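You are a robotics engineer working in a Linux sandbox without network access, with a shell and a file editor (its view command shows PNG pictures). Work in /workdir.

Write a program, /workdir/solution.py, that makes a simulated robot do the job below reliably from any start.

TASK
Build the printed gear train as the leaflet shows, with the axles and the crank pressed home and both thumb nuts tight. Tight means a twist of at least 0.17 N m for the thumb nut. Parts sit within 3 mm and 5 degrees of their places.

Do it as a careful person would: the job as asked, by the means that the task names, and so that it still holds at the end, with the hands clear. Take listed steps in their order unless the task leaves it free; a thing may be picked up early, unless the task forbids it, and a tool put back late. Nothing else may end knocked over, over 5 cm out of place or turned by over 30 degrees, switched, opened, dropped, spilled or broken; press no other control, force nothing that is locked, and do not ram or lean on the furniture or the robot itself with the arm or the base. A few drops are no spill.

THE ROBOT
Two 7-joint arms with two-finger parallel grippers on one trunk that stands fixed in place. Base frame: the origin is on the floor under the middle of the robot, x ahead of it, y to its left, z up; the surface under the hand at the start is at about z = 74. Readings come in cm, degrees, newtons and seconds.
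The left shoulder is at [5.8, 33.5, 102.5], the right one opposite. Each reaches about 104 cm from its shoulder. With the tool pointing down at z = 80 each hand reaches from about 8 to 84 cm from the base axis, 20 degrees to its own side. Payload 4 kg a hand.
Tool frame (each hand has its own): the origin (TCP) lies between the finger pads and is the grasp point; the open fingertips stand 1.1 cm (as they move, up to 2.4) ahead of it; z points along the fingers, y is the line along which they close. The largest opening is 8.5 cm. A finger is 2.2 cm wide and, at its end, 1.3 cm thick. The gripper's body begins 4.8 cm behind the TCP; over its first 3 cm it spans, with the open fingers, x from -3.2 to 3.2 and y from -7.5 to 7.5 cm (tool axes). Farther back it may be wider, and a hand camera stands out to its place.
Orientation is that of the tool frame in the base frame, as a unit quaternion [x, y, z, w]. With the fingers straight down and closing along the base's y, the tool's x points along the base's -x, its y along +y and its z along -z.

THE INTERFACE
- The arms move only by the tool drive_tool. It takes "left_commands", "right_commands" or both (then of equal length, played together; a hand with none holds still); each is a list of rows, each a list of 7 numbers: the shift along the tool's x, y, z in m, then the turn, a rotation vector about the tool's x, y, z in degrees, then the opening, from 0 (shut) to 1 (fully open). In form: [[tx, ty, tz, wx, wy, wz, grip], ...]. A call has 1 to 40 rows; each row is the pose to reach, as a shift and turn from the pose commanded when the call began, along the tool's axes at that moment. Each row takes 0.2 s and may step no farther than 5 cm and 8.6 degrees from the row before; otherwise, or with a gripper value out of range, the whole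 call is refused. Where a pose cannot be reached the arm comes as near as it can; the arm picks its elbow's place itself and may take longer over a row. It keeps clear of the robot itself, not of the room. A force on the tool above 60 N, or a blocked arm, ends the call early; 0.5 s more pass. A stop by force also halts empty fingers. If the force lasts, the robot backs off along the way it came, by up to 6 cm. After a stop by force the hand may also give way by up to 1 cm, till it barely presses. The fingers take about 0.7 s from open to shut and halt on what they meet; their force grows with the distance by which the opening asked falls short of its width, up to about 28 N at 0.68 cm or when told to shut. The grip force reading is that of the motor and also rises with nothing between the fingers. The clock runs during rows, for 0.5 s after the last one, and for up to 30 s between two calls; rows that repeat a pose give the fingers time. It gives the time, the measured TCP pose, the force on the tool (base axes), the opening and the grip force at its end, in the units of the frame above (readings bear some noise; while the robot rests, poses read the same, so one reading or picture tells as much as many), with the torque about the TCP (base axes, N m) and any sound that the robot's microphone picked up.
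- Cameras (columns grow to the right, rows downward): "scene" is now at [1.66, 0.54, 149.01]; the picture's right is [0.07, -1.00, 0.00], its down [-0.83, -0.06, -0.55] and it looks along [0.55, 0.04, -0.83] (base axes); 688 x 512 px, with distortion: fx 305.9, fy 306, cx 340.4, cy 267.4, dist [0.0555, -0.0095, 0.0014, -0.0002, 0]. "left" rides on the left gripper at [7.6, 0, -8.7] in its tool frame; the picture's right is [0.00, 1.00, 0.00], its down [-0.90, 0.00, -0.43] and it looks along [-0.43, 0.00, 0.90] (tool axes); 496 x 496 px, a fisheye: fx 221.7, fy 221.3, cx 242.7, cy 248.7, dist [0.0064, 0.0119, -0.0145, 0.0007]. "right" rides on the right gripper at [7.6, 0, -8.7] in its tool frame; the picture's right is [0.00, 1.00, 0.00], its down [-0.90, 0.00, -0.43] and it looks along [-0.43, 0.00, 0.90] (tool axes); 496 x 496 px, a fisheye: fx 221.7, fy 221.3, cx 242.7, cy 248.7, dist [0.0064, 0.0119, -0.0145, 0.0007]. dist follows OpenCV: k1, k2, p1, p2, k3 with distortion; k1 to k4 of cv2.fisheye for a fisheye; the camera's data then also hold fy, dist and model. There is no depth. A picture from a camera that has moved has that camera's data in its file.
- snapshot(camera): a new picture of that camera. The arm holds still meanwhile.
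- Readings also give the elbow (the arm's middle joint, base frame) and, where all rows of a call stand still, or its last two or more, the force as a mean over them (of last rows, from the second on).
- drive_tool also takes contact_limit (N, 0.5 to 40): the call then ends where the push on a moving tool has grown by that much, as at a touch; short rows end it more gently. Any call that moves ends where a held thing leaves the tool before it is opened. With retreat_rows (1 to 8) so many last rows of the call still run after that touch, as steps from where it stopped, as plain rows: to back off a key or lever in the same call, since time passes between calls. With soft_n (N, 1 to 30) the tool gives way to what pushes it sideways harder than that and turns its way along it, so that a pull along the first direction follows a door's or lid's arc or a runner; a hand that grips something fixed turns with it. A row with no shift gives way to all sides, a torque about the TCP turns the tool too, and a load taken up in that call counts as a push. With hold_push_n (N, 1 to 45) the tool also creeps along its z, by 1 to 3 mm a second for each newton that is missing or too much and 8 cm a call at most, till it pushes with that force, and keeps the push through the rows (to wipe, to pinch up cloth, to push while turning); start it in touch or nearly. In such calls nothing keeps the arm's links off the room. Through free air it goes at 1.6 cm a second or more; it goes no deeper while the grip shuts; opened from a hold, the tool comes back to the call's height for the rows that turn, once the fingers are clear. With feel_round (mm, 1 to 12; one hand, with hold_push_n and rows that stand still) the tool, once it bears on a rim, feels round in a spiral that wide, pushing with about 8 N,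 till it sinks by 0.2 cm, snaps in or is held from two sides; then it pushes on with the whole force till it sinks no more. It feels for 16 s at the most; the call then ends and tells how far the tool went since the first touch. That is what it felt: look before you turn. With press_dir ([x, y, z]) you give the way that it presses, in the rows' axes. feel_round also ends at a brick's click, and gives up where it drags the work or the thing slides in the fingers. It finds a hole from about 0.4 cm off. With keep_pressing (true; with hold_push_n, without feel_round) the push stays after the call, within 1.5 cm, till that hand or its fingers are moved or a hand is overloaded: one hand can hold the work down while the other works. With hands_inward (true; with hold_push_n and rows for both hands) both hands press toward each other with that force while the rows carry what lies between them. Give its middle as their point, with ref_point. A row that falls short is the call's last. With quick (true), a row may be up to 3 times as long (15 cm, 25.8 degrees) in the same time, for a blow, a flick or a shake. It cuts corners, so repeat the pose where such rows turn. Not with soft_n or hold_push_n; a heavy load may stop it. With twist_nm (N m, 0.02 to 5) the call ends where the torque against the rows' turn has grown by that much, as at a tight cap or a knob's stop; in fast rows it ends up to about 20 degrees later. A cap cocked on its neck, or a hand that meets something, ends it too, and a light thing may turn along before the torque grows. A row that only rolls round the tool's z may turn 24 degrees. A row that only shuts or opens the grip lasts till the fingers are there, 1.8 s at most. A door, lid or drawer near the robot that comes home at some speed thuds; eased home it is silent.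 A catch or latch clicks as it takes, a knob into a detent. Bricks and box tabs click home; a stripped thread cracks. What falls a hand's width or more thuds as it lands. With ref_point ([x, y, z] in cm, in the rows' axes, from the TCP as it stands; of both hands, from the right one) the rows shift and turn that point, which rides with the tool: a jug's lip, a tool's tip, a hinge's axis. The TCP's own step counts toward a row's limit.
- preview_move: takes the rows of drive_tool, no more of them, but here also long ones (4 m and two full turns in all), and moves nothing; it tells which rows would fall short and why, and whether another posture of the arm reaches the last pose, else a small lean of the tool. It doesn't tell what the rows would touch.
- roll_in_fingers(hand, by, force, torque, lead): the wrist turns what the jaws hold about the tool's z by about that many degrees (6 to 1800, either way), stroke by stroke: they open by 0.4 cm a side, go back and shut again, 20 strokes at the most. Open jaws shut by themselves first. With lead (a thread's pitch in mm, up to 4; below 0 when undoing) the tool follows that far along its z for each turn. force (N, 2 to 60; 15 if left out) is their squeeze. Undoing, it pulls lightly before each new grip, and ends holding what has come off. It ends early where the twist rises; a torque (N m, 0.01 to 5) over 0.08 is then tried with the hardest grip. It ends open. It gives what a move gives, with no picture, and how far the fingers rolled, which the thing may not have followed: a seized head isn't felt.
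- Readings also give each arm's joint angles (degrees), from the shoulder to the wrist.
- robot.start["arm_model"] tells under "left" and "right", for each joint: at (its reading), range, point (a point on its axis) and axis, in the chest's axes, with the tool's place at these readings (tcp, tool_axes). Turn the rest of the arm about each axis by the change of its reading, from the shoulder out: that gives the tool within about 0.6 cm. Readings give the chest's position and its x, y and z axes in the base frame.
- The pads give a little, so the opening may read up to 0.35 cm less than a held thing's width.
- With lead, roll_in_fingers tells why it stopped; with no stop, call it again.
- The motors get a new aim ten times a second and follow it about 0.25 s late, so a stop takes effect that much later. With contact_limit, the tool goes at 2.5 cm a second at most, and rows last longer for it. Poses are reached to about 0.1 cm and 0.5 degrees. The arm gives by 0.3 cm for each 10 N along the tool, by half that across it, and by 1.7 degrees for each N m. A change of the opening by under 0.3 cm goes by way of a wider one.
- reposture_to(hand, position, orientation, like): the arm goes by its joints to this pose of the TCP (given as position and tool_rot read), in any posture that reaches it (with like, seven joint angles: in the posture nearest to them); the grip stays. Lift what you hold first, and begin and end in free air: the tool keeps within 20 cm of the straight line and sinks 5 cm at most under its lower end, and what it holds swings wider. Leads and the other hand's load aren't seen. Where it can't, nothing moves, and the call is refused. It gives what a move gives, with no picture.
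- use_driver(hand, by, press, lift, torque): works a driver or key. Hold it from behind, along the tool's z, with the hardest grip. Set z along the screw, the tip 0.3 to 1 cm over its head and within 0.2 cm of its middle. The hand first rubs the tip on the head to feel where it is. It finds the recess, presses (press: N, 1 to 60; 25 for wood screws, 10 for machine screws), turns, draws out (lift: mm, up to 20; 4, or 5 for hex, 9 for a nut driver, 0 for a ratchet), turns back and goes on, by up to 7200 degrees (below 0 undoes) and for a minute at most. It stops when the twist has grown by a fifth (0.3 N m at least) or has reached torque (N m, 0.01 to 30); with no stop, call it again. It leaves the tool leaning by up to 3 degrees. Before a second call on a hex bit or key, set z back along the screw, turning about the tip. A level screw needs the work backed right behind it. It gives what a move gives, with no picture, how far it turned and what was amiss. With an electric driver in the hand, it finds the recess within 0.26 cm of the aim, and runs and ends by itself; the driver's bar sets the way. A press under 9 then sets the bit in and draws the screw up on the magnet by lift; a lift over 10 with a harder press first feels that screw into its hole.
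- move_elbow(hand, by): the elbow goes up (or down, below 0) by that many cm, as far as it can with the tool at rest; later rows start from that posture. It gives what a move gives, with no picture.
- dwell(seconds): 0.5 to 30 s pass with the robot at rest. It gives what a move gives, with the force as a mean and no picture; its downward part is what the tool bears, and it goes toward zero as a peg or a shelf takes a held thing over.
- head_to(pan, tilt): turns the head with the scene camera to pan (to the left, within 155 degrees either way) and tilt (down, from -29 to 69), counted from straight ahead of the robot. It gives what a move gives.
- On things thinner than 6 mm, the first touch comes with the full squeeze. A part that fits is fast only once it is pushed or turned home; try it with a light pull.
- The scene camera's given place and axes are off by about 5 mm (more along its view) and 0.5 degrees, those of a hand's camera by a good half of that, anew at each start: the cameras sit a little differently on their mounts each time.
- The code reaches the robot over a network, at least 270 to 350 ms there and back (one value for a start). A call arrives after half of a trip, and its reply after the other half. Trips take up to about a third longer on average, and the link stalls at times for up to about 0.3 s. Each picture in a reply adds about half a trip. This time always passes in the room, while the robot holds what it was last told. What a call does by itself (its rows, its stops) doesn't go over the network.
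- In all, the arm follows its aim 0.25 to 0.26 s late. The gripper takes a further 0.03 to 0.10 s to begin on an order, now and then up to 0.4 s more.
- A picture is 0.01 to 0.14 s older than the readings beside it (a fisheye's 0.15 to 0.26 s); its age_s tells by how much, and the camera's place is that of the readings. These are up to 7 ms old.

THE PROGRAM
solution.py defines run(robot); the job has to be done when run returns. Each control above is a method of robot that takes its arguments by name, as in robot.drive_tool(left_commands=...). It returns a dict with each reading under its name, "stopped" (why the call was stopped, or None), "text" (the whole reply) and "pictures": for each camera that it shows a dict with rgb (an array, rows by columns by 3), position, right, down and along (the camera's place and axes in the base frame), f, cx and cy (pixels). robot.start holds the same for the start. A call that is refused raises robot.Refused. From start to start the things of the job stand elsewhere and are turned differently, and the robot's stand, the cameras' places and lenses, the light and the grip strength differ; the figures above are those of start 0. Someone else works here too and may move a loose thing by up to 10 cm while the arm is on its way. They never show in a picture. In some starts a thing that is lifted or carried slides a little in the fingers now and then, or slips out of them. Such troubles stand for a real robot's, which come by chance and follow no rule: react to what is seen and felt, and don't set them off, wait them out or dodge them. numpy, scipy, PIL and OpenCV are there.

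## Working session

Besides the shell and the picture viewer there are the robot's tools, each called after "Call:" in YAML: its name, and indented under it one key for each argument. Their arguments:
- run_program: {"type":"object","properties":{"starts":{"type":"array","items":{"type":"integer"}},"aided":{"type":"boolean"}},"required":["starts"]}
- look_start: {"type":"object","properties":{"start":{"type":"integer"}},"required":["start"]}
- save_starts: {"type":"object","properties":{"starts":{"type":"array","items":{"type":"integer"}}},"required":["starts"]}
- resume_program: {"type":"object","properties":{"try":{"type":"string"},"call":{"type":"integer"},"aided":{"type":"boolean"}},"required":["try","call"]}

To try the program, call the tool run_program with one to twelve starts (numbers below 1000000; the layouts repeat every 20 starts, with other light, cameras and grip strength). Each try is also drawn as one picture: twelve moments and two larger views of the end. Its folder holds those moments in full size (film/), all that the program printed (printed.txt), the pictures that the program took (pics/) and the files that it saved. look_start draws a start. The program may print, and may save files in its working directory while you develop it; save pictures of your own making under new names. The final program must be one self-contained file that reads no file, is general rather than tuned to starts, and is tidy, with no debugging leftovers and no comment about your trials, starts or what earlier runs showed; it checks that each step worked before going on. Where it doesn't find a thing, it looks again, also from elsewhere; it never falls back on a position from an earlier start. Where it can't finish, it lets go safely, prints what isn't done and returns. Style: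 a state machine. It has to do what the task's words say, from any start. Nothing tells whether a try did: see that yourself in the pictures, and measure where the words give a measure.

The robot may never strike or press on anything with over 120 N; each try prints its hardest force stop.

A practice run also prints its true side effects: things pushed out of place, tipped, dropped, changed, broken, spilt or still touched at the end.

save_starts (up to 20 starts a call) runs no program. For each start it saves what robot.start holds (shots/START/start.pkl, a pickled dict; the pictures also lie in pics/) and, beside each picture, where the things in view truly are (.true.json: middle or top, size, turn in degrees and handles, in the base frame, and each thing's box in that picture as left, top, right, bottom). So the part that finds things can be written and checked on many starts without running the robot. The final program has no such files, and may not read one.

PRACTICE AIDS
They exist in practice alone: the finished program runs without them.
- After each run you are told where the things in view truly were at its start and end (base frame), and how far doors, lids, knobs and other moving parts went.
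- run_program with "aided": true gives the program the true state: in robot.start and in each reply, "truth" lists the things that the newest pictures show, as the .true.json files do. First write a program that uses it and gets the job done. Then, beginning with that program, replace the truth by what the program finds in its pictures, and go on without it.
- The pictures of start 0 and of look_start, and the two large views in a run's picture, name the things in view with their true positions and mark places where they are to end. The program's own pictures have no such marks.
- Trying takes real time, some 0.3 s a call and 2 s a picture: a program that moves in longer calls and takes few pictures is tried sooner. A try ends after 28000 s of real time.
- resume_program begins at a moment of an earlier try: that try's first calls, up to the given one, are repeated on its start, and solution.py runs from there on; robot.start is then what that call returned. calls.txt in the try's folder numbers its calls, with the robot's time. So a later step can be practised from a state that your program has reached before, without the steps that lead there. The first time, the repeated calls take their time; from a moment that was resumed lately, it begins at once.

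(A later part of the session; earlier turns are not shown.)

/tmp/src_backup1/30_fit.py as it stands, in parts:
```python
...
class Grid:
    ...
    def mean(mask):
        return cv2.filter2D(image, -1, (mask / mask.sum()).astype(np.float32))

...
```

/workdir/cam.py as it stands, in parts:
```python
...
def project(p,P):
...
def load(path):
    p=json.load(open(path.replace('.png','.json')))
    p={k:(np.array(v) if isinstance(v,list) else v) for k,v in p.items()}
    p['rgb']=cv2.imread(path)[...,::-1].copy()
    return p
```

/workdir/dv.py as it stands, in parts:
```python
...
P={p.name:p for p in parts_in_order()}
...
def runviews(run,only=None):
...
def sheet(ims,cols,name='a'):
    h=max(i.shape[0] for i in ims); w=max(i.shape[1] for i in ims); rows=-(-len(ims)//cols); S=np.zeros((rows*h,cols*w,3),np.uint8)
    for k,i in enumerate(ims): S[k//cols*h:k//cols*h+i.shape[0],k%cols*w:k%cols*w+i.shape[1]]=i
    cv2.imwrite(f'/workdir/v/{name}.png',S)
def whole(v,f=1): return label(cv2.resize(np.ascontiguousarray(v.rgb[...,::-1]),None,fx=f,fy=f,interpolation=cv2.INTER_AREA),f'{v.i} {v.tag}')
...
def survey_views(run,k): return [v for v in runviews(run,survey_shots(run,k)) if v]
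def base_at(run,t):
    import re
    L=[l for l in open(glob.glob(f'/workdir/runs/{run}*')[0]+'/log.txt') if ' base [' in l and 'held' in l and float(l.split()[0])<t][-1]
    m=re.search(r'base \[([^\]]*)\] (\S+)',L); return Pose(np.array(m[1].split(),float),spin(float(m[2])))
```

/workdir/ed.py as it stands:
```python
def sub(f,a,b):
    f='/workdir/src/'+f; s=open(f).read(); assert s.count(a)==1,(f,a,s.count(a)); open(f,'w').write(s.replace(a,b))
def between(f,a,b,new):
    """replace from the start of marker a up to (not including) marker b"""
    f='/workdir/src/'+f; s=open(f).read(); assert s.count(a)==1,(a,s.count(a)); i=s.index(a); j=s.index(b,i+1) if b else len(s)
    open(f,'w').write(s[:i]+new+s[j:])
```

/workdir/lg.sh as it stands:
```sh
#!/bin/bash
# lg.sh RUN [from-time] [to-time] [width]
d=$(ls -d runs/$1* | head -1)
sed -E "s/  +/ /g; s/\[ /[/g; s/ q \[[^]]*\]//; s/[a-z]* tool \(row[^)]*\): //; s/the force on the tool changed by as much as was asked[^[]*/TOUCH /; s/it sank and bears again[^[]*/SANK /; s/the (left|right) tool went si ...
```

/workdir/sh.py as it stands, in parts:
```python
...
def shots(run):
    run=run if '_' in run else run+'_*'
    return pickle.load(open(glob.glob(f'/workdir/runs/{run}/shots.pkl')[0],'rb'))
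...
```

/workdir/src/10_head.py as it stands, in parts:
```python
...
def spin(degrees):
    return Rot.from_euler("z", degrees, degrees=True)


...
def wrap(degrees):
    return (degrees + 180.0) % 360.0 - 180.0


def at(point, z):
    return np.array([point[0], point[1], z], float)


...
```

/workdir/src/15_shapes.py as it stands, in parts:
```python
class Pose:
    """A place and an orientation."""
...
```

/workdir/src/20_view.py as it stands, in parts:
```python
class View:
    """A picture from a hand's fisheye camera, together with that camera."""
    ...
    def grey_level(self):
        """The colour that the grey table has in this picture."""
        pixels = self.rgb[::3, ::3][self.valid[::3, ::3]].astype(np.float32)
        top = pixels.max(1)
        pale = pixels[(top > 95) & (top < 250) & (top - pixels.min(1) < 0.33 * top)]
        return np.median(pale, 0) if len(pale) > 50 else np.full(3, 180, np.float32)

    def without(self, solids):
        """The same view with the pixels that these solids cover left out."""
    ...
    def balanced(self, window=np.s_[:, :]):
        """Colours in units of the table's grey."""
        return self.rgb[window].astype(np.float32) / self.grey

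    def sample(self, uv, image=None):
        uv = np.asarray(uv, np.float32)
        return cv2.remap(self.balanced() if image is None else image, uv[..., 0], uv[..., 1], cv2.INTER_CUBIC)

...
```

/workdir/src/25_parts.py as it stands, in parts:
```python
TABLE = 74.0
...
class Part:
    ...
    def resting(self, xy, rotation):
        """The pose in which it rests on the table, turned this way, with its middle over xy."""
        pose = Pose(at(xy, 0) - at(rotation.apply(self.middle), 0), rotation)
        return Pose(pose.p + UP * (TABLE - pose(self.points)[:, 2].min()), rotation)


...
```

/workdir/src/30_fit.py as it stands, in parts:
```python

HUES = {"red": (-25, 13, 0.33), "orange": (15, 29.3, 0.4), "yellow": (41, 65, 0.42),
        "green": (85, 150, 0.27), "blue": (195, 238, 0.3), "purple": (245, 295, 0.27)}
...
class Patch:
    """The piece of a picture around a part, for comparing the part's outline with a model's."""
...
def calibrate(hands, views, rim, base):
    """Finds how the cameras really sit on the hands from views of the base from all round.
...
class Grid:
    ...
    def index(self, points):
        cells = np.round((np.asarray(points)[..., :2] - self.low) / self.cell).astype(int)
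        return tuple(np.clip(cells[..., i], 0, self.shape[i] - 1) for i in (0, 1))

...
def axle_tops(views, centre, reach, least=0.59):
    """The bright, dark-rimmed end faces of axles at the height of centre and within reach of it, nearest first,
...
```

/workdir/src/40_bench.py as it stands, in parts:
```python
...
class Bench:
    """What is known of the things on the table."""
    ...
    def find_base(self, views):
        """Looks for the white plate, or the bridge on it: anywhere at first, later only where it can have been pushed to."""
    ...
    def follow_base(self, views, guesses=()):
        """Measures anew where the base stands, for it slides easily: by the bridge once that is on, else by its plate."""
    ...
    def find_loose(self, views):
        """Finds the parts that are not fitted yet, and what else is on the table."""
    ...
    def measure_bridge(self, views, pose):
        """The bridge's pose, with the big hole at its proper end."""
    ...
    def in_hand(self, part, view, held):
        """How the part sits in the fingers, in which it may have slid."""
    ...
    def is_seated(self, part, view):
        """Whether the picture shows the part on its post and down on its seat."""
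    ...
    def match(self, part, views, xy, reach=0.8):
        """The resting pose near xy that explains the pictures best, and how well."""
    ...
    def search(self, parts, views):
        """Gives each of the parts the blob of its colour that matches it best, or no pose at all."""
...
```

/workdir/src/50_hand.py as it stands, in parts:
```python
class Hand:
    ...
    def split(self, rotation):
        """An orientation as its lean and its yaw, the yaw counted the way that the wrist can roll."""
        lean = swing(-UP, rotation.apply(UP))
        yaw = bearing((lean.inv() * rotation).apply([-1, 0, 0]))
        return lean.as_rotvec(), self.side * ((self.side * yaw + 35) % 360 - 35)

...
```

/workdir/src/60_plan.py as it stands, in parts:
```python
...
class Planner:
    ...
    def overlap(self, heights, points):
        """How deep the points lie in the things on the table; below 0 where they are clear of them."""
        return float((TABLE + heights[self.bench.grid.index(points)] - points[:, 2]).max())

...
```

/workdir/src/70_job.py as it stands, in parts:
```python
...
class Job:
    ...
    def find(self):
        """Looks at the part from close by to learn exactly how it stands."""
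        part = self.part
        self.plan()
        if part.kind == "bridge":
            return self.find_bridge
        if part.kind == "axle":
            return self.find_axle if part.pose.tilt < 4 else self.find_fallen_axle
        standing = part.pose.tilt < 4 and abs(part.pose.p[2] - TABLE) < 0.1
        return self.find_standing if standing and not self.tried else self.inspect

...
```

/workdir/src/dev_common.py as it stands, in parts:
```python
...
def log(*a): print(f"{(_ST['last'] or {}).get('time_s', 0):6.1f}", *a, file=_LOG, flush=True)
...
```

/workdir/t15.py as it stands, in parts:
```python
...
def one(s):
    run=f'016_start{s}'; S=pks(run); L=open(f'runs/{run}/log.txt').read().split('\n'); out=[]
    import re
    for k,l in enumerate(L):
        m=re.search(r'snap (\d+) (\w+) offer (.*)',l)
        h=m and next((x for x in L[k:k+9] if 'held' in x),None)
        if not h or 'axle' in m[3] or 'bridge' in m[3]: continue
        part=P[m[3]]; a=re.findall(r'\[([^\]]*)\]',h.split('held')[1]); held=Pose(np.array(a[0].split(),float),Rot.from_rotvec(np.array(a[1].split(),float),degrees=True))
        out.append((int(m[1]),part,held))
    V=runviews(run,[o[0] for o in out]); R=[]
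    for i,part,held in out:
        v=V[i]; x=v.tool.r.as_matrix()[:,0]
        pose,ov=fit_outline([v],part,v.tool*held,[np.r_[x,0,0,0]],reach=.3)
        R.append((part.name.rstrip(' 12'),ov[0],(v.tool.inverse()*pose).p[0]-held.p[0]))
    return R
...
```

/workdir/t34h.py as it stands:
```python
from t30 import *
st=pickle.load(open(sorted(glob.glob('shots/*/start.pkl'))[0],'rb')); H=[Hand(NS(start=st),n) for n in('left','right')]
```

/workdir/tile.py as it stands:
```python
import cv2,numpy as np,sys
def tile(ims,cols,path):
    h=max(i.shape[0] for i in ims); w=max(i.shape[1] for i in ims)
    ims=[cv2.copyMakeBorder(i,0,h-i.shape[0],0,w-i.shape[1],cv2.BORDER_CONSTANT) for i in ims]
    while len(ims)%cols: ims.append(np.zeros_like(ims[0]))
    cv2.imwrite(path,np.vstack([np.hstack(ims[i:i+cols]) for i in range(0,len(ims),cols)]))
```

View /workdir/v/a.png

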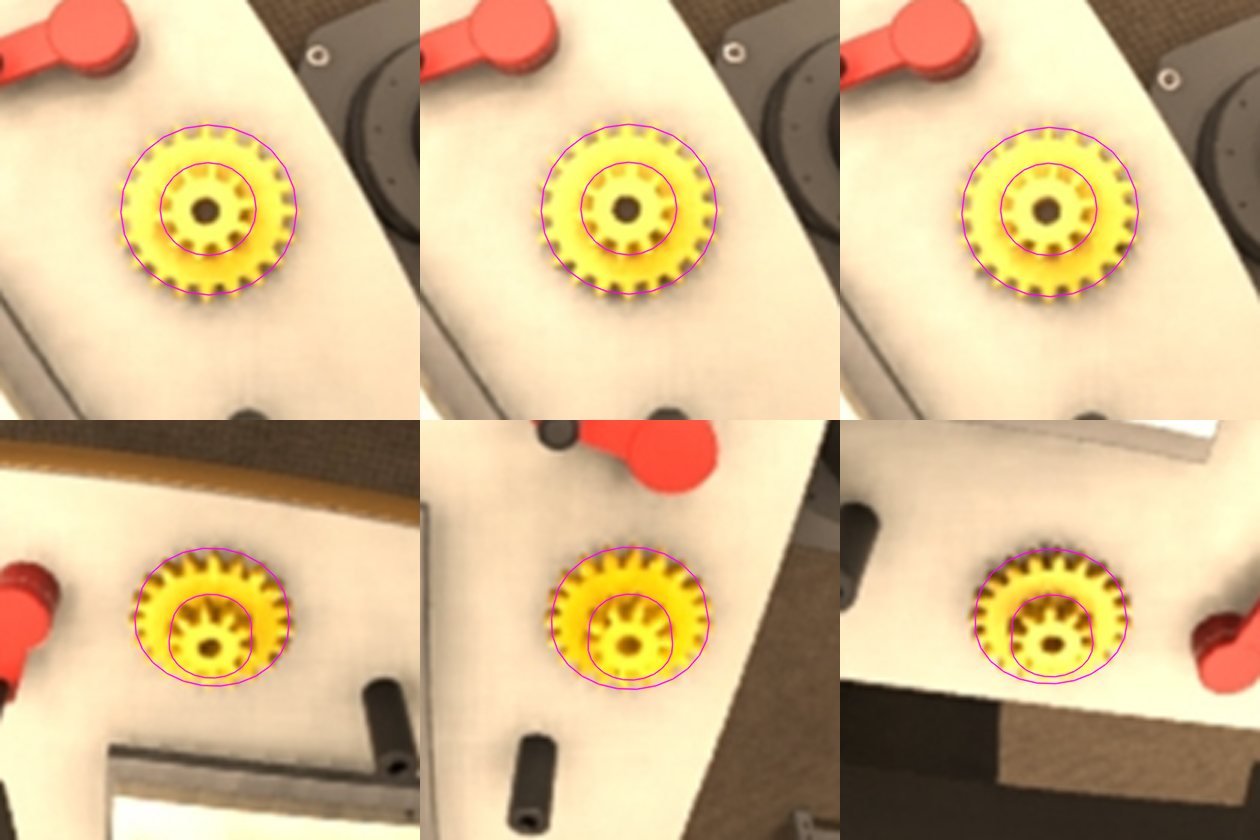

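```bash
cd /workdir; python3 - <<'EOF'
import glob,re,collections
C=collections.Counter(); n=0
for d in sorted(glob.glob('runs/0[12]*_start*')):
    try: L=open(d+'/log.txt').read().split('\n')
    except: continue
    if not any('TROUBLE' in l or '== finish' in l for l in L): continue
    n+=1; tag=''; inj=False
    for l in L:
        m=re.match(r'\s*[\d.]+ == (\w+) ?(.*)',l)
        if m: tag=m[2]; st=m[1]; inj=False
        if 'INJECT' in l: inj=True
        if 'TROUBLE Slipped' in l and not inj: C[(re.sub(r' \d','',tag),st)]+=1
print(n); 
for k,v in sorted(C.items()): print(k,v)
EOF
for s in 142 143 145 140 144 147 148 152 141; do echo "## $s"; ./lg.sh 024_start$s 0 9999 150 | awk '/== (offer|set_down)/{t=$0} {p2=p1;p1=$0} /INJECT/{print t; print; getline; print}' | grep -A2 -E "gear|bridge" | sed -E 's/ F .*//'; done
```

```text
94
('axle', 'offer') 10
('blue gear', 'set_down') 1
('bridge', 'pick') 1
('crank', 'offer') 4
('crank', 'set_down') 1
('output gear', 'offer') 4
('pillar', 'offer') 4
('pillar', 'set_down') 2
('thumb nut', 'offer') 2
('yellow gear', 'offer') 1
## 142
 678.1 == offer yellow gear
 678.1 INJECT row 22 of 26
 684.0 r 25 [41.3 -4.89 86.66]
## 143
 795.5 == offer green gear
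 795.5 INJECT row 11 of 17
 799.3 l 14 [35.42 10.92 86.61]
## 145
 663.6 == offer yellow gear
 663.6 INJECT row 11 of 16
 667.5 l 14 [43.63 9.58 86.66]
## 140
 801.6 == offer green gear
 801.6 INJECT row 12 of 17
 805.6 l 15 [43.07 5.66 86.26]
## 144
 791.6 == offer blue gear
 791.6 INJECT row 22 of 25
 797.6 r 25 [36.96 15.09 85.48]
## 147
 735.5 == offer green gear
 735.5 INJECT row 10 of 24
 739.0 l 13 [44.75 18.8 86.56]
## 148
 879.3 == offer green gear
 879.3 INJECT row 15 of 18
 883.9 l 18 [45.97 -3.69 85.39]
1318.8 == offer bridge
1318.8 INJECT row 10 of 16
1322.3 r 13 [49.78 -4.32 86.29]
## 152
 700.3 == offer yellow gear
 700.3 INJECT row 18 of 21
 705.4 r 21 [41.86 -2.46 85.49]
## 141
1269.1 == offer output gear
1269.1 INJECT row 18 of 21
1274.4 l 21 [36.69 0.51 84.17]
1591.6 == offer bridge
1591.6 INJECT row 11 of 15
1595.5 l 14 [35.2 7.67 86.16]
```

```bash
cd /workdir; cat > t44.py <<'EOF'
from t34h import *
run=sys.argv[1]; t0,t1=float(sys.argv[2]),float(sys.argv[3])
S=pks(glob.glob(f'runs/{run}*')[0].split('/')[1]); idx=[i for i,p in enumerate(S) if t0<p['t']<t1]
V=[v for v in runviews(run,idx) if v]
sheet([whole(v,float(sys.argv[4])) for v in V],int(sys.argv[5]))
EOF
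python3 t44.py 024_start145 660 740 0.7 4
```

```text
(no output)
```

View /workdir/v/a.png

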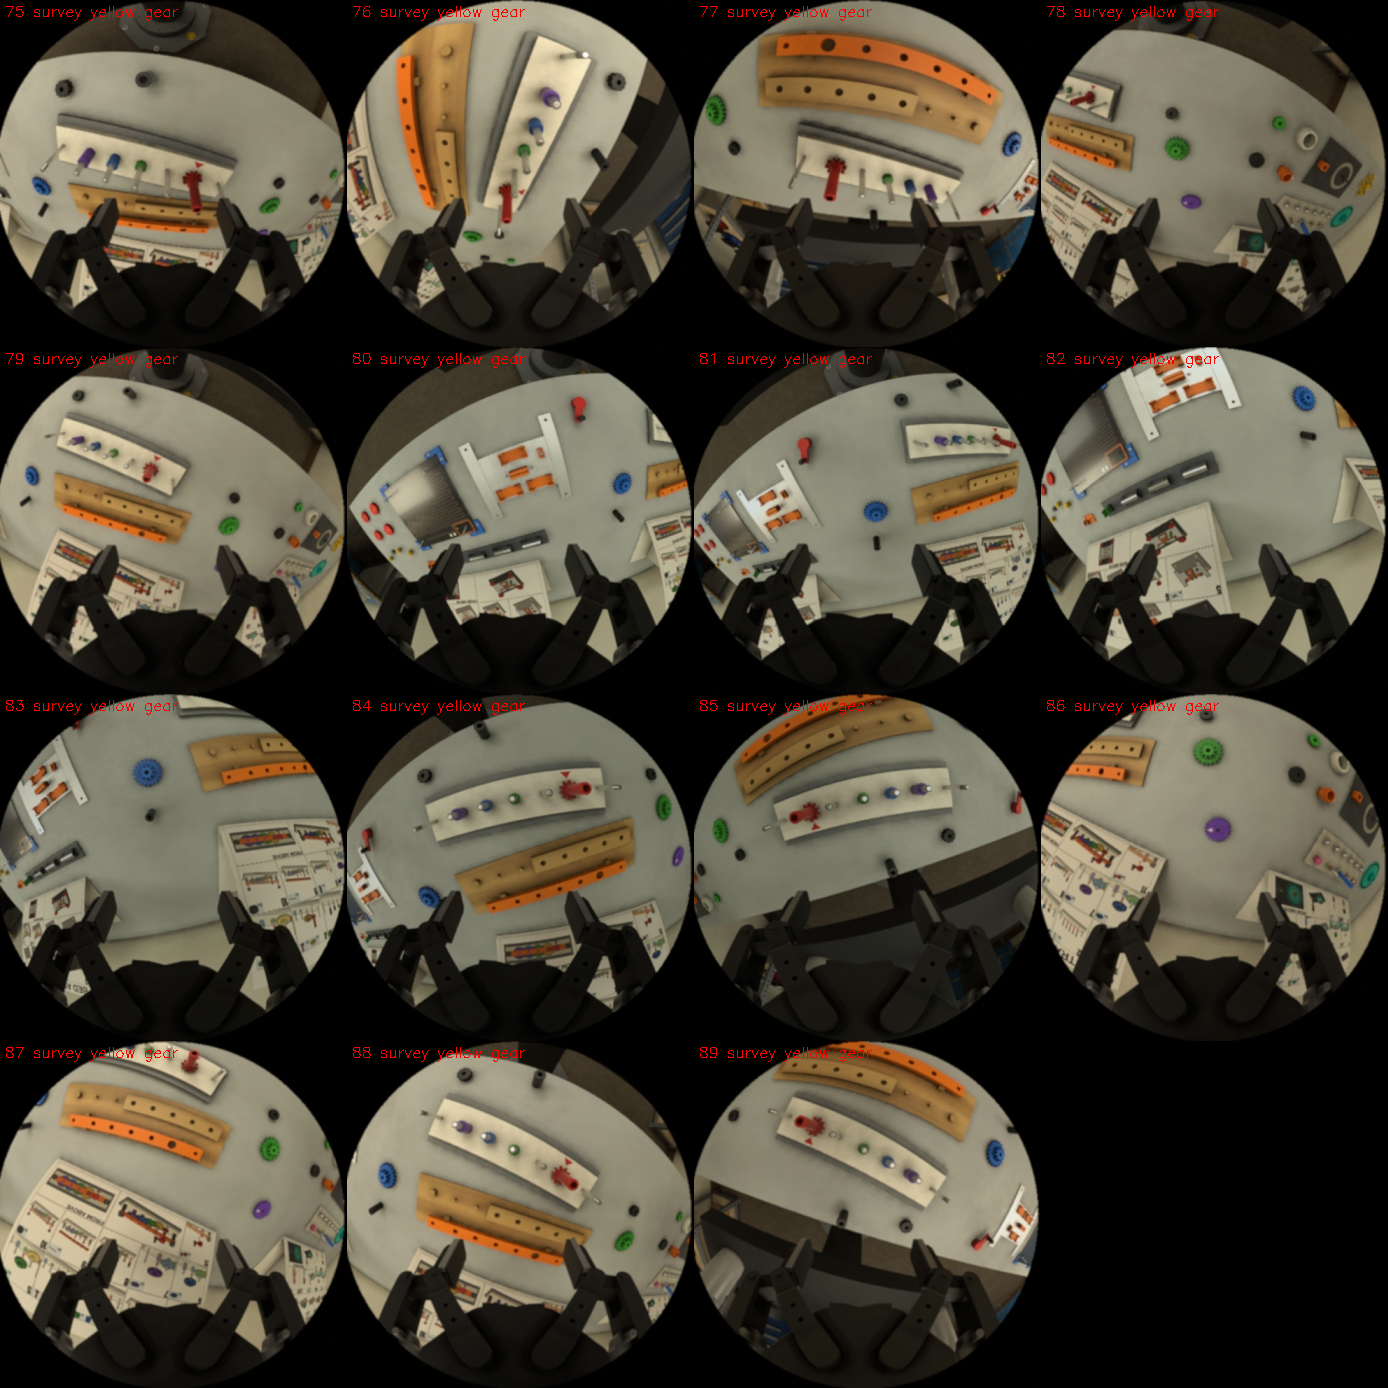

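```bash
cd /workdir; cat > t45.py <<'EOF'
# collects close looks (find_standing / check) with the final fitted pose
from t34h import *
import re
out=[]
for d in sorted(glob.glob('runs/02[0-4]_start*')):
    run=d.split('/')[1]; L=open(d+'/log.txt').read().split('\n'); cur=None; items=[]
    for k,l in enumerate(L):
        m=re.match(r'\s*([\d.]+) == (\w+) ?(.*)',l)
        if m: cur=dict(name=m[3],idx=[]) if m[2]=='find_standing' else None
        elif cur:
            m=re.search(r'snap (\d+)',l)
            if m: cur['idx'].append(int(m[1]))
            m=re.search(r'found \[([^\]]*)\] (\S+) (\S+) true',l)
            if m and float(m[2])<1 and ('== pick' in L[k+1] or run=='024_start155' and len(items)<5 and 'yellow' in cur['name']):
                cur['pt']=np.array(m[1].split(),float); cur['yaw']=float(m[3]); items.append(cur)
    V=runviews(run,[i for c in items for i in c['idx']])
    for c in items:
        for j,i in enumerate(c['idx']):
            v=V[i]; v.p=None; v.truth=None; v.hand=None
            part=P[c['name']]; pose=part.resting(c['pt'][:2],spin(c['yaw']))
            uv=v.project(pose(part.points)); lo=np.maximum(uv.min(0)-25,0).astype(int); hi=(uv.max(0)+25).astype(int)
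            out.append(dict(run=run,name=c['name'],j=j,i=i,pt=c['pt'],yaw=c['yaw'],jpg=cv2.imencode('.jpg',v.rgb,[cv2.IMWRITE_JPEG_QUALITY,97,cv2.IMWRITE_JPEG_SAMPLING_FACTOR,cv2.IMWRITE_JPEG_SAMPLING_FACTOR_444])[1],valid=np.packbits(v.valid),d={k:x for k,x in v.__dict__.items() if k in('dist','focal','centre','origin','axes','grey')}))
pickle.dump(out,open('close.pkl','wb')); print(len(out))
EOF
time python3 t45.py
cat > t46.py <<'EOF'
from dv import *
import collections
D=pickle.load(open('close.pkl','rb'))
def mk(c,gain=1.0):
    v=View.__new__(View); v.__dict__.update(c['d']); v.rgb=cv2.imdecode(c['jpg'],1); v.valid=np.unpackbits(c['valid'])[:496*496].reshape(496,496)>0
    if np.any(gain!=1.0): v.rgb=np.clip(v.rgb*np.float32(gain),0,255).astype(np.uint8)
    v.grey=v.grey_level(); return v
def ov(c,v):
    part=P[c['name']]; pose=part.resting(c['pt'][:2],spin(c['yaw']))
    return Patch(v,part.colour,pose(part.points),0.9).overlap(part.painted,pose)
if __name__=='__main__':
  for gain in map(float,sys.argv[1:]):
    R=collections.defaultdict(list)
    for c in D:
        if c['j']==0: R[c['name'].rstrip(' 12')].append((ov(c,mk(c,gain)),c['run'][4:],c['i']))
    print('gain',gain)
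    for k,r in R.items(): r.sort(); print(f'  {k:14s} n={len(r)} med {r[len(r)//2][0]:.2f} <.75:{sum(x[0]<.75 for x in r)} <.5:{sum(x[0]<.5 for x in r)}',[(round(a,2),b,i) for a,b,i in r[:3]])
EOF
time python3 t46.py 1 1.3 1.6
```

```text
1347
gain 1.0
  green spacer   n=56 med 0.94 <.75:0 <.5:0 [(0.88, 'start121', 28), (0.88, 'start143', 56), (0.89, 'start130', 81)]
  blue spacer    n=55 med 0.94 <.75:0 <.5:0 [(0.87, 'start171', 32), (0.88, 'start122', 32), (0.9, 'start126', 32)]
  pinion         n=33 med 0.83 <.75:0 <.5:0 [(0.8, 'start146', 40), (0.81, 'start117', 40), (0.81, 'start97', 79)]
  yellow gear    n=57 med 0.92 <.75:1 <.5:1 [(0.39, 'start155', 77), (0.9, 'start128', 63), (0.91, 'start127', 64)]
  green gear     n=54 med 0.91 <.75:0 <.5:0 [(0.9, 'start148', 115), (0.9, 'start148', 94), (0.9, 'start117', 50)]
  blue gear      n=58 med 0.91 <.75:0 <.5:0 [(0.9, 'start171', 52), (0.9, 'start97', 93), (0.9, 'start123', 74)]
  output gear    n=56 med 0.91 <.75:0 <.5:0 [(0.9, 'start113', 56), (0.9, 'start117', 58), (0.9, 'start148', 123)]
  pillar         n=100 med 0.91 <.75:0 <.5:0 [(0.81, 'start122', 76), (0.85, 'start130', 125), (0.85, 'start138', 71)]
  thumb nut      n=96 med 0.92 <.75:0 <.5:0 [(0.85, 'start152', 152), (0.85, 'start82', 181), (0.85, 'start141', 25)]
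  crank          n=55 med 0.89 <.75:0 <.5:0 [(0.87, 'start122', 96), (0.87, 'start130', 184), (0.87, 'start140', 164)]
  purple spacer  n=54 med 0.96 <.75:0 <.5:0 [(0.92, 'start148', 60), (0.92, 'start110', 50), (0.93, 'start82', 52)]
gain 1.3
  green spacer   n=56 med 0.94 <.75:0 <.5:0 [(0.88, 'start121', 28), (0.89, 'start143', 56), (0.9, 'start135', 28)]
  blue spacer    n=55 med 0.94 <.75:0 <.5:0 [(0.87, 'start171', 32), (0.88, 'start122', 32), (0.9, 'start113', 32)]
  pinion         n=33 med 0.83 <.75:0 <.5:0 [(0.8, 'start146', 40), (0.81, 'start117', 40), (0.81, 'start98', 65)]
  yellow gear    n=57 med 0.92 <.75:5 <.5:3 [(0.12, 'start155', 77), (0.33, 'start97', 85), (0.49, 'start137', 51)]
  green gear     n=54 med 0.91 <.75:0 <.5:0 [(0.9, 'start148', 115), (0.9, 'start148', 94), (0.9, 'start113', 48)]
  blue gear      n=58 med 0.91 <.75:0 <.5:0 [(0.9, 'start171', 52), (0.9, 'start97', 93), (0.9, 'start127', 99)]
  output gear    n=56 med 0.91 <.75:0 <.5:0 [(0.89, 'start113', 56), (0.9, 'start117', 58), (0.9, 'start97', 97)]
  pillar         n=100 med 0.91 <.75:2 <.5:2 [(0.22, 'start82', 149), (0.32, 'start113', 60), (0.78, 'start124', 98)]
  thumb nut      n=96 med 0.91 <.75:3 <.5:2 [(0.0, 'start124', 110), (0.1, 'start82', 181), (0.54, 'start82', 157)]
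  crank          n=55 med 0.89 <.75:0 <.5:0 [(0.87, 'start122', 96), (0.87, 'start140', 164), (0.87, 'start130', 184)]
  purple spacer  n=54 med 0.96 <.75:0 <.5:0 [(0.91, 'start82', 52), (0.92, 'start148', 60), (0.93, 'start110', 50)]
gain 1.6
  green spacer   n=56 med 0.93 <.75:1 <.5:0 [(0.66, 'start82', 44), (0.78, 'start143', 56), (0.78, 'start155', 56)]
  blue spacer    n=55 med 0.93 <.75:0 <.5:0 [(0.86, 'start122', 32), (0.87, 'start171', 32), (0.89, 'start143', 60)]
  pinion         n=33 med 0.82 <.75:0 <.5:0 [(0.8, 'start117', 40), (0.8, 'start101', 47), (0.8, 'start149', 60)]
  yellow gear    n=57 med 0.91 <.75:17 <.5:14 [(0.07, 'start155', 77), (0.12, 'start134', 44), (0.13, 'start137', 51)]
  green gear     n=54 med 0.91 <.75:1 <.5:0 [(0.7, 'start82', 105), (0.89, 'start148', 115), (0.9, 'start148', 94)]
  blue gear      n=58 med 0.91 <.75:0 <.5:0 [(0.89, 'start92', 248), (0.89, 'start108', 52), (0.9, 'start92', 219)]
  output gear    n=56 med 0.91 <.75:0 <.5:0 [(0.87, 'start139', 64), (0.89, 'start113', 56), (0.9, 'start148', 123)]
  pillar         n=100 med 0.84 <.75:37 <.5:31 [(0.07, 'start149', 244), (0.08, 'start117', 66), (0.08, 'start147', 104)]
  thumb nut      n=96 med 0.87 <.75:38 <.5:35 [(0.0, 'start104', 85), (0.0, 'start117', 83), (0.0, 'start124', 110)]
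  crank          n=55 med 0.89 <.75:0 <.5:0 [(0.84, 'start82', 261), (0.86, 'start108', 84), (0.87, 'start140', 164)]
  purple spacer  n=54 med 0.96 <.75:1 <.5:0 [(0.52, 'start82', 52), (0.89, 'start140', 58), (0.89, 'start108', 36)]
real	0m52.378s
user	0m50.308s
sys	0m1.866s

real	0m31.561s
user	0m24.097s
sys	0m7.651s
```

```bash
cd /workdir; cat > t47.py <<'EOF'
from dv import *
R=[]
for d in sorted(glob.glob('runs/01[3-9]_start*')+glob.glob('runs/02*_start*')):
    try: f=open(d+'/shots.pks','rb')
    except: continue
    S=[]
    try:
        while True: S.append(pickle.load(f))
    except EOFError: pass
    for h in('left','right'):
        G=[]; C=[]
        for p in [p for p in S if p['hand']==h][::3]:
            v=View.__new__(View); v.rgb=cv2.imdecode(p['rgb'],1); v.valid=np.zeros((496,496),bool); v.valid[40:300,80:420]=True
            G.append(v.grey_level()); C.append((v.rgb[v.valid].max(1)>=250).mean())
        if G:
            G=np.array(G); g=np.median(G,0); R.append((d[5:],h,g,(g.max()-g.min())/g.max(),G.max(1).min(),G.max(1).max(),np.median(C),max(C)))
print(len(R))
for key in (3,7,6):
    print('key',key,np.percentile([r[key] for r in R],[5,50,90,97,100]))
    for r in sorted(R,key=lambda r:-r[key])[:6]: print('  ',r[0],r[1],r[2],np.round(r[3:],2))
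print('dark'); 
for r in sorted(R,key=lambda r:r[4])[:6]: print('  ',r[0],r[1],r[2],np.round(r[3:],2))
print('cold')
for r in sorted(R,key=lambda r:r[2][0]/r[2][2])[:4]: print('  ',r[0],r[1],r[2],np.round(r[3:],2))
EOF
time python3 t47.py
```

```text
178
key 3 [0.1  0.16 0.21 0.23 0.28]
   024_start155 left [225. 198. 162.] [  0.28 173.   237.     0.39   0.64]
   024_start142 left [191.  176.5 142. ] [  0.26 174.   204.     0.05   0.13]
   021_start100 left [183. 168. 137.] [  0.25 158.   197.     0.     0.12]
   016_start57 right [136. 129. 104.] [  0.24 112.   148.     0.     0.  ]
   023_start130 right [187. 174. 144.] [  0.23 166.   200.     0.02   0.1 ]
   015_start7 right [166. 153. 128.] [  0.23 159.   177.     0.     0.  ]
key 7 [0.   0.07 0.16 0.22 0.64]
   024_start155 left [225. 198. 162.] [  0.28 173.   237.     0.39   0.64]
   020_start82 right [220. 207. 179.] [  0.19 194.   242.     0.19   0.61]
   024_start143 left [206. 201. 175.] [  0.15 176.   231.     0.07   0.37]
   021_start108 left [207. 197. 163.] [  0.21 187.   228.     0.05   0.23]
   024_start155 right [215. 209. 182.] [  0.15 191.   241.     0.11   0.23]
   015_start0 right [213. 211. 182.] [  0.15 194.   222.     0.06   0.22]
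key 6 [0.   0.   0.04 0.08 0.39]
   024_start155 left [225. 198. 162.] [  0.28 173.   237.     0.39   0.64]
   020_start82 right [220. 207. 179.] [  0.19 194.   242.     0.19   0.61]
   015_start5 left [203.  203.5 177.5] [  0.13 183.   225.     0.12   0.17]
   024_start155 right [215. 209. 182.] [  0.15 191.   241.     0.11   0.23]
   015_start7 left [203. 194. 164.] [  0.19 195.   205.     0.09   0.16]
   016_start53 right [201. 200. 174.] [  0.13 175.   220.     0.08   0.15]
dark
   016_start57 right [136. 129. 104.] [  0.24 112.   148.     0.     0.  ]
   022_start129 right [131. 124. 105.] [  0.2 112.  152.    0.    0. ]
   019_start79 left [132.  128.5 111.5] [  0.16 114.   144.     0.     0.  ]
   023_start171 left [147. 141. 121.] [  0.18 115.   161.     0.     0.  ]
   023_start151 left [135. 136. 116.] [  0.15 116.   144.     0.     0.  ]
   022_start131 right [151.5 152.  127. ] [  0.16 122.   170.     0.     0.01]
cold
   021_start117 right [176.  184.5 171.5] [  0.07 146.   199.     0.01   0.09]
   022_start127 right [166. 170. 160.] [  0.06 140.   194.     0.     0.03]
   022_start138 left [132.  138.5 124.5] [  0.1 127.  148.    0.    0. ]
   015_start0 left [174.  182.5 163.5] [  0.1  159.   206.     0.     0.11]
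real	1m24.480s
user	1m18.262s
sys	0m2.360s
```

```bash
cd /workdir; cat > e1.py <<'EOF'
from ed import *
between('20_view.py','''    def grey_level(self):''','''    def without(''','''    def grey_level(self):
        """The colour that the grey table has in this picture, or would have if it were not overexposed."""
        pixels = self.rgb[::3, ::3][self.valid[::3, ::3]].astype(np.float32)
        top = pixels.max(1)
        pale = (top > 0.52 * np.percentile(top, 85)) & (top - pixels.min(1) < 0.37 * top)
        unclipped = pale & (top < 250)
        if unclipped.sum() < 50:
            return np.full(3, top.mean(), np.float32)
        grey = np.median(pixels[unclipped], 0)
        level = (pixels / grey).max(1)
        return grey * np.median(level[pale]) / np.median(level[unclipped])

''')
between('20_view.py','''    def balanced(self''','''    def sample(''','''    def balanced(self, window=np.s_[:, :]):
        """Colours in units of the table's grey. A clipped channel counts as no darker than the others."""
        raw = self.rgb[window].astype(np.float32)
        colours = raw / self.grey
        return colours + np.clip((raw - 240) / 12, 0, 1) * (colours.max(-1, keepdims=True) - colours)

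''')
EOF
python3 e1.py; cat > t48.py <<'EOF'
from t46 import *
R=np.array([mk(c).grey/c['d']['grey'] for c in D]); print(np.percentile(R,[0,1,10,50,90,99,100],axis=0).T); print(mk(D[0]).balanced().dtype)
for i in np.argsort(-abs(R-1).max(1))[:6]: print(D[i]['run'],D[i]['i'],R[i],D[i]['d']['grey'])
EOF
python3 t48.py; python3 t46.py 0.6 1 1.3 1.6
```

```text
[[0.89 0.99 0.99 1.   1.01 1.04 1.28]
 [0.88 0.99 0.99 1.   1.01 1.04 1.27]
 [0.86 0.98 0.99 1.   1.01 1.04 1.28]]
float32
024_start155 77 [1.28 1.27 1.28] [206. 181. 149.]
024_start155 23 [1.2  1.22 1.21] [221. 192. 158.]
024_start143 60 [1.14 1.14 1.15] [205. 200. 173.]
020_start82 207 [1.14 1.14 1.14] [210. 195. 168.]
023_start151 91 [0.89 0.88 0.86] [119. 119. 100.]
024_start155 24 [1.13 1.12 1.13] [218. 192. 158.]
gain 0.6
  green spacer   n=56 med 0.94 <.75:0 <.5:0 [(0.87, 'start121', 28), (0.89, 'start143', 56), (0.9, 'start130', 81)]
  blue spacer    n=55 med 0.94 <.75:0 <.5:0 [(0.87, 'start171', 32), (0.88, 'start122', 32), (0.9, 'start126', 32)]
  pinion         n=33 med 0.83 <.75:0 <.5:0 [(0.8, 'start146', 40), (0.81, 'start117', 40), (0.81, 'start98', 65)]
  yellow gear    n=57 med 0.92 <.75:1 <.5:1 [(0.5, 'start155', 77), (0.9, 'start128', 63), (0.91, 'start114', 63)]
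  green gear     n=54 med 0.91 <.75:0 <.5:0 [(0.89, 'start148', 115), (0.9, 'start148', 94), (0.9, 'start117', 50)]
  blue gear      n=58 med 0.91 <.75:0 <.5:0 [(0.9, 'start171', 52), (0.9, 'start97', 93), (0.9, 'start123', 74)]
  output gear    n=56 med 0.91 <.75:0 <.5:0 [(0.89, 'start113', 56), (0.9, 'start117', 58), (0.9, 'start148', 123)]
  pillar         n=100 med 0.91 <.75:0 <.5:0 [(0.81, 'start122', 76), (0.86, 'start92', 256), (0.86, 'start93', 207)]
  thumb nut      n=96 med 0.91 <.75:0 <.5:0 [(0.84, 'start152', 152), (0.85, 'start82', 181), (0.85, 'start141', 25)]
  crank          n=55 med 0.89 <.75:0 <.5:0 [(0.87, 'start130', 184), (0.87, 'start122', 96), (0.87, 'start140', 164)]
  purple spacer  n=54 med 0.96 <.75:0 <.5:0 [(0.92, 'start148', 60), (0.92, 'start82', 52), (0.92, 'start131', 36)]
gain 1.0
  green spacer   n=56 med 0.94 <.75:0 <.5:0 [(0.88, 'start121', 28), (0.88, 'start143', 56), (0.89, 'start130', 81)]
  blue spacer    n=55 med 0.94 <.75:0 <.5:0 [(0.87, 'start171', 32), (0.88, 'start122', 32), (0.9, 'start126', 32)]
  pinion         n=33 med 0.83 <.75:0 <.5:0 [(0.8, 'start146', 40), (0.81, 'start117', 40), (0.81, 'start97', 79)]
  yellow gear    n=57 med 0.92 <.75:0 <.5:0 [(0.87, 'start155', 77), (0.9, 'start128', 63), (0.91, 'start127', 64)]
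  green gear     n=54 med 0.91 <.75:0 <.5:0 [(0.9, 'start148', 115), (0.9, 'start148', 94), (0.9, 'start117', 50)]
  blue gear      n=58 med 0.91 <.75:0 <.5:0 [(0.9, 'start171', 52), (0.9, 'start97', 93), (0.9, 'start123', 74)]
  output gear    n=56 med 0.91 <.75:0 <.5:0 [(0.9, 'start113', 56), (0.9, 'start117', 58), (0.9, 'start148', 123)]
  pillar         n=100 med 0.91 <.75:0 <.5:0 [(0.81, 'start122', 76), (0.85, 'start130', 125), (0.85, 'start138', 71)]
  thumb nut      n=96 med 0.92 <.75:0 <.5:0 [(0.85, 'start152', 152), (0.85, 'start82', 181), (0.85, 'start141', 25)]
  crank          n=55 med 0.89 <.75:0 <.5:0 [(0.86, 'start122', 96), (0.87, 'start130', 184), (0.87, 'start140', 164)]
  purple spacer  n=54 med 0.96 <.75:0 <.5:0 [(0.92, 'start148', 60), (0.92, 'start110', 50), (0.93, 'start82', 52)]
gain 1.3
  green spacer   n=56 med 0.94 <.75:0 <.5:0 [(0.88, 'start121', 28), (0.88, 'start143', 56), (0.89, 'start130', 81)]
  blue spacer    n=55 med 0.94 <.75:0 <.5:0 [(0.87, 'start171', 32), (0.88, 'start122', 32), (0.9, 'start113', 32)]
  pinion         n=33 med 0.83 <.75:0 <.5:0 [(0.8, 'start146', 40), (0.81, 'start117', 40), (0.81, 'start97', 79)]
  yellow gear    n=57 med 0.92 <.75:1 <.5:0 [(0.53, 'start155', 77), (0.9, 'start97', 85), (0.9, 'start128', 63)]
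  green gear     n=54 med 0.91 <.75:0 <.5:0 [(0.9, 'start148', 115), (0.9, 'start148', 94), (0.9, 'start113', 48)]
  blue gear      n=58 med 0.91 <.75:0 <.5:0 [(0.9, 'start171', 52), (0.9, 'start97', 93), (0.9, 'start127', 99)]
  output gear    n=56 med 0.91 <.75:0 <.5:0 [(0.89, 'start113', 56), (0.9, 'start117', 58), (0.9, 'start148', 123)]
  pillar         n=100 med 0.91 <.75:0 <.5:0 [(0.81, 'start122', 76), (0.86, 'start92', 256), (0.86, 'start93', 207)]
  thumb nut      n=96 med 0.91 <.75:0 <.5:0 [(0.85, 'start152', 152), (0.85, 'start141', 25), (0.85, 'start82', 181)]
  crank          n=55 med 0.89 <.75:0 <.5:0 [(0.87, 'start122', 96), (0.87, 'start140', 164), (0.87, 'start130', 184)]
  purple spacer  n=54 med 0.96 <.75:0 <.5:0 [(0.92, 'start148', 60), (0.92, 'start82', 52), (0.93, 'start110', 50)]
gain 1.6
  green spacer   n=56 med 0.93 <.75:1 <.5:0 [(0.7, 'start82', 44), (0.8, 'start143', 56), (0.84, 'start144', 46)]
  blue spacer    n=55 med 0.93 <.75:2 <.5:1 [(0.43, 'start155', 23), (0.52, 'start143', 60), (0.84, 'start149', 52)]
  pinion         n=33 med 0.82 <.75:0 <.5:0 [(0.79, 'start97', 79), (0.8, 'start149', 60), (0.8, 'start117', 40)]
  yellow gear    n=57 med 0.92 <.75:1 <.5:1 [(0.36, 'start155', 77), (0.78, 'start97', 85), (0.83, 'start149', 64)]
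  green gear     n=54 med 0.91 <.75:0 <.5:0 [(0.81, 'start82', 105), (0.89, 'start148', 115), (0.9, 'start148', 94)]
  blue gear      n=58 med 0.91 <.75:0 <.5:0 [(0.9, 'start97', 93), (0.9, 'start171', 52), (0.9, 'start113', 52)]
  output gear    n=56 med 0.91 <.75:4 <.5:2 [(0.2, 'start113', 56), (0.45, 'start82', 132), (0.7, 'start101', 63)]
  pillar         n=100 med 0.91 <.75:0 <.5:0 [(0.83, 'start122', 76), (0.85, 'start130', 125), (0.85, 'start93', 207)]
  thumb nut      n=96 med 0.91 <.75:0 <.5:0 [(0.83, 'start82', 181), (0.85, 'start106', 117), (0.85, 'start152', 152)]
  crank          n=55 med 0.89 <.75:0 <.5:0 [(0.85, 'start82', 261), (0.86, 'start124', 114), (0.86, 'start108', 84)]
  purple spacer  n=54 med 0.95 <.75:3 <.5:1 [(0.38, 'start82', 52), (0.6, 'start97', 75), (0.69, 'start155', 64)]
```

```bash
cd /workdir; sed -i 's/"yellow": (41, 65, 0.42)/"yellow": (41, 75, 0.42)/' src/30_fit.py; sed -n 60,90p dv.py; cat > t49.py <<'EOF'
# replays the perception of whole runs with the pictures made brighter
import sys; gain=float(sys.argv[1])
import dv
_p=dv.pks
import functools
@functools.lru_cache(2)
def pk(run):
    S=_p(run)
    for p in S: p['rgb']=dv.np.clip(p['rgb']*dv.np.float32(gain),0,255).astype('uint8')
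    return S
dv.pks=pk
from dv import *
import re
for run in sys.argv[2:]:
    L=open(f'runs/{run}/log.txt').read().split('\n'); V=runviews(run); out=[]
    B=Bench(); S=survey_views(run,0); g=B.find_base(S[:4]); base0=base_at(run,100)
    HH=list({id(v.hand):v.hand for v in S}.values()); m0=[h.mount.copy() for h in HH]
    for h in HH: h.mount=np.zeros(6)
    b,ag=calibrate(HH,S,B.BASE_RIM,g); B.base=Pose(at(b.p,TABLE),b.r); B.find_loose(S)
    loose={}
    for l in L:
        m=re.search(r'LOOSE (.*?) \[([^\]]*)\]',l)
        if m: loose.setdefault(m[1],np.array(m[2].split(),float))
        if '== choose' in l: break
    bad=[p.name for p in B.parts if p.name in loose and (p.pose is None or np.linalg.norm(p.pose(p.middle)-loose[p.name])>0.5)]
    out.append(f'agree {ag:.2f} dmount {max(abs(h.mount-m).max() for h,m in zip(HH,m0)):.2f} dbase {np.linalg.norm(b.p[:2]-base0.p[:2]):.2f} bad {bad} clutter {(B.clutter>0).mean():.2f} leaflet {bool(B.leaflet)}')
    st=None; E=dict(axle=[],offer=[],check=[],bridge=[]); names=[p.name for p in B.parts]
    for k,l in enumerate(L):
        m=re.match(r'\s*([\d.]+) == (\w+) ?(.*)',l)
        if m:
            st,name,idx=m[2],m[3],[]
            if name:
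                part=B.parts[names.index(name)]
                for j,p in enumerate(B.parts): p.fitted=j<names.index(name)
            continue
        m=re.search(r'snap (\d+)',l)
        if m: idx.append(int(m[1]))
        m=re.search(r'found \[([^\]]*)\] (\S+) (\S+) true',l)
        try:
            if m and st=='find_axle' and 'pick' in L[k+1]:
                top=np.array(m[1].split(),float)+part.middle; t=axle_tops([V[i] for i in idx],top,1.5); E['axle'].append(np.linalg.norm(t[0][0]-top) if t else 9)
            if m and st=='find_bridge' and 'pick' in L[k+1] and float(m[2])<1:
                pose=Pose(np.array(m[1].split(),float)-part.middle,spin(float(m[3]))); q=B.measure_bridge([V[i] for i in idx],pose); E['bridge'].append(np.linalg.norm(q.p-pose.p)+abs(wrap(q.yaw-pose.yaw))/10)
            m=re.search(r'base \[([^\]]*)\] (\S+) true .* held \[([^\]]*)\] \[([^\]]*)\]',l)
            if m and idx and 'TROUBLE' not in L[k-1]:
                b=B.base=Pose(np.array(m[1].split(),float),spin(float(m[2]))); held=Pose(np.array(m[3].split(),float),Rot.from_rotvec(np.array(m[4].split(),float),degrees=True)); v=V[idx[0]]
                h2=B.in_hand(part,v,held); B.follow_base([v.without([(v.tool*held)(s) for s in part.solids])]); E['offer'].append(np.linalg.norm(B.base.p-b.p)+abs(wrap(B.base.yaw-b.yaw))*.2+np.linalg.norm(h2.p-held.p)); B.base=b
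            if 'CHECK' in l and idx and 'TROUBLE' not in L[k-1]: E['check'].append(0 if B.is_seated(part,V[idx[0]]) else 9)
        except Lost as e: out.append(f'LOST {st} {name}')
    print(run[4:],*out,{k:round(max(e),2) for k,e in E.items() if e},flush=True)
EOF
(python3 t49.py 1 024_start155 020_start82 024_start143 023_start151 022_start129 > /tmp/a1 2>&1 &  python3 t49.py 1.35 021_start108 024_start152 023_start130 021_start100 022_start127 > /tmp/a2 2>&1; wait); cat /tmp/a1 /tmp/a2
```

```text
    import re
    L=open(glob.glob(f'/workdir/runs/{run}*')[0]+'/log.txt').read().split('\n'); out=[];cur=None
    for l in L:
        if '== survey' in l: cur=[]; out.append(cur)
        m=re.search(r'snap (\d+) \w+ survey',l)
        if m: cur.append(int(m[1]))
    return out if k is None else out[k]
def survey_views(run,k): return [v for v in runviews(run,survey_shots(run,k)) if v]
def base_at(run,t):
    import re
    L=[l for l in open(glob.glob(f'/workdir/runs/{run}*')[0]+'/log.txt') if ' base [' in l and 'held' in l and float(l.split()[0])<t][-1]
    m=re.search(r'base \[([^\]]*)\] (\S+)',L); return Pose(np.array(m[1].split(),float),spin(float(m[2])))
Traceback (most recent call last):
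  File "/workdir/t49.py", line 16, in <module>
    B=Bench(); S=survey_views(run,0); g=B.find_base(S[:4]); base0=base_at(run,100)
                                                                  ~~~~~~~^^^^^^^^^
  File "/workdir/dv.py", line 70, in base_at
    L=[l for l in open(glob.glob(f'/workdir/runs/{run}*')[0]+'/log.txt') if ' base [' in l and 'held' in l and float(l.split()[0])<t][-1]
      ~~~~~~~~~~~~~~~~~~~~~~~~~~~~~~~~~~~~~~~~~~~~~~~~~~~~~~~~~~~~~~~~~~~~~~~~~~~~~~~~~~~~~~~~~~~~~~~~~~~~~~~~~~~~~~~~~~~~~~~~~~~~~~~^^^^
IndexError: list index out of range
Traceback (most recent call last):
  File "/workdir/t49.py", line 16, in <module>
    B=Bench(); S=survey_views(run,0); g=B.find_base(S[:4]); base0=base_at(run,100)
                                                                  ~~~~~~~^^^^^^^^^
  File "/workdir/dv.py", line 70, in base_at
    L=[l for l in open(glob.glob(f'/workdir/runs/{run}*')[0]+'/log.txt') if ' base [' in l and 'held' in l and float(l.split()[0])<t][-1]
      ~~~~~~~~~~~~~~~~~~~~~~~~~~~~~~~~~~~~~~~~~~~~~~~~~~~~~~~~~~~~~~~~~~~~~~~~~~~~~~~~~~~~~~~~~~~~~~~~~~~~~~~~~~~~~~~~~~~~~~~~~~~~~~~^^^^
IndexError: list index out of range
```

```bash
cd /workdir; sed -i 's/base_at(run,100)/base_at(run,220)/' t49.py; (python3 t49.py 1 024_start155 020_start82 024_start143 023_start151 022_start129 > /tmp/a1 2>&1 &  python3 t49.py 1.35 021_start108 024_start152 023_start130 021_start100 022_start127 > /tmp/a2 2>&1; wait); cat /tmp/a1 /tmp/a2
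```

```text
Traceback (most recent call last):
  File "/workdir/t49.py", line 19, in <module>
    b,ag=calibrate(HH,S,B.BASE_RIM,g); B.base=Pose(at(b.p,TABLE),b.r); B.find_loose(S)
                                                                       ~~~~~~~~~~~~^^^
  File "<string>", line 742, in find_loose
  File "<string>", line 755, in follow_rack
dv.Lost: the rack is not in view
Traceback (most recent call last):
  File "/workdir/t49.py", line 19, in <module>
    b,ag=calibrate(HH,S,B.BASE_RIM,g); B.base=Pose(at(b.p,TABLE),b.r); B.find_loose(S)
                                                                       ~~~~~~~~~~~~^^^
  File "<string>", line 742, in find_loose
  File "<string>", line 755, in follow_rack
dv.Lost: the rack is not in view
```

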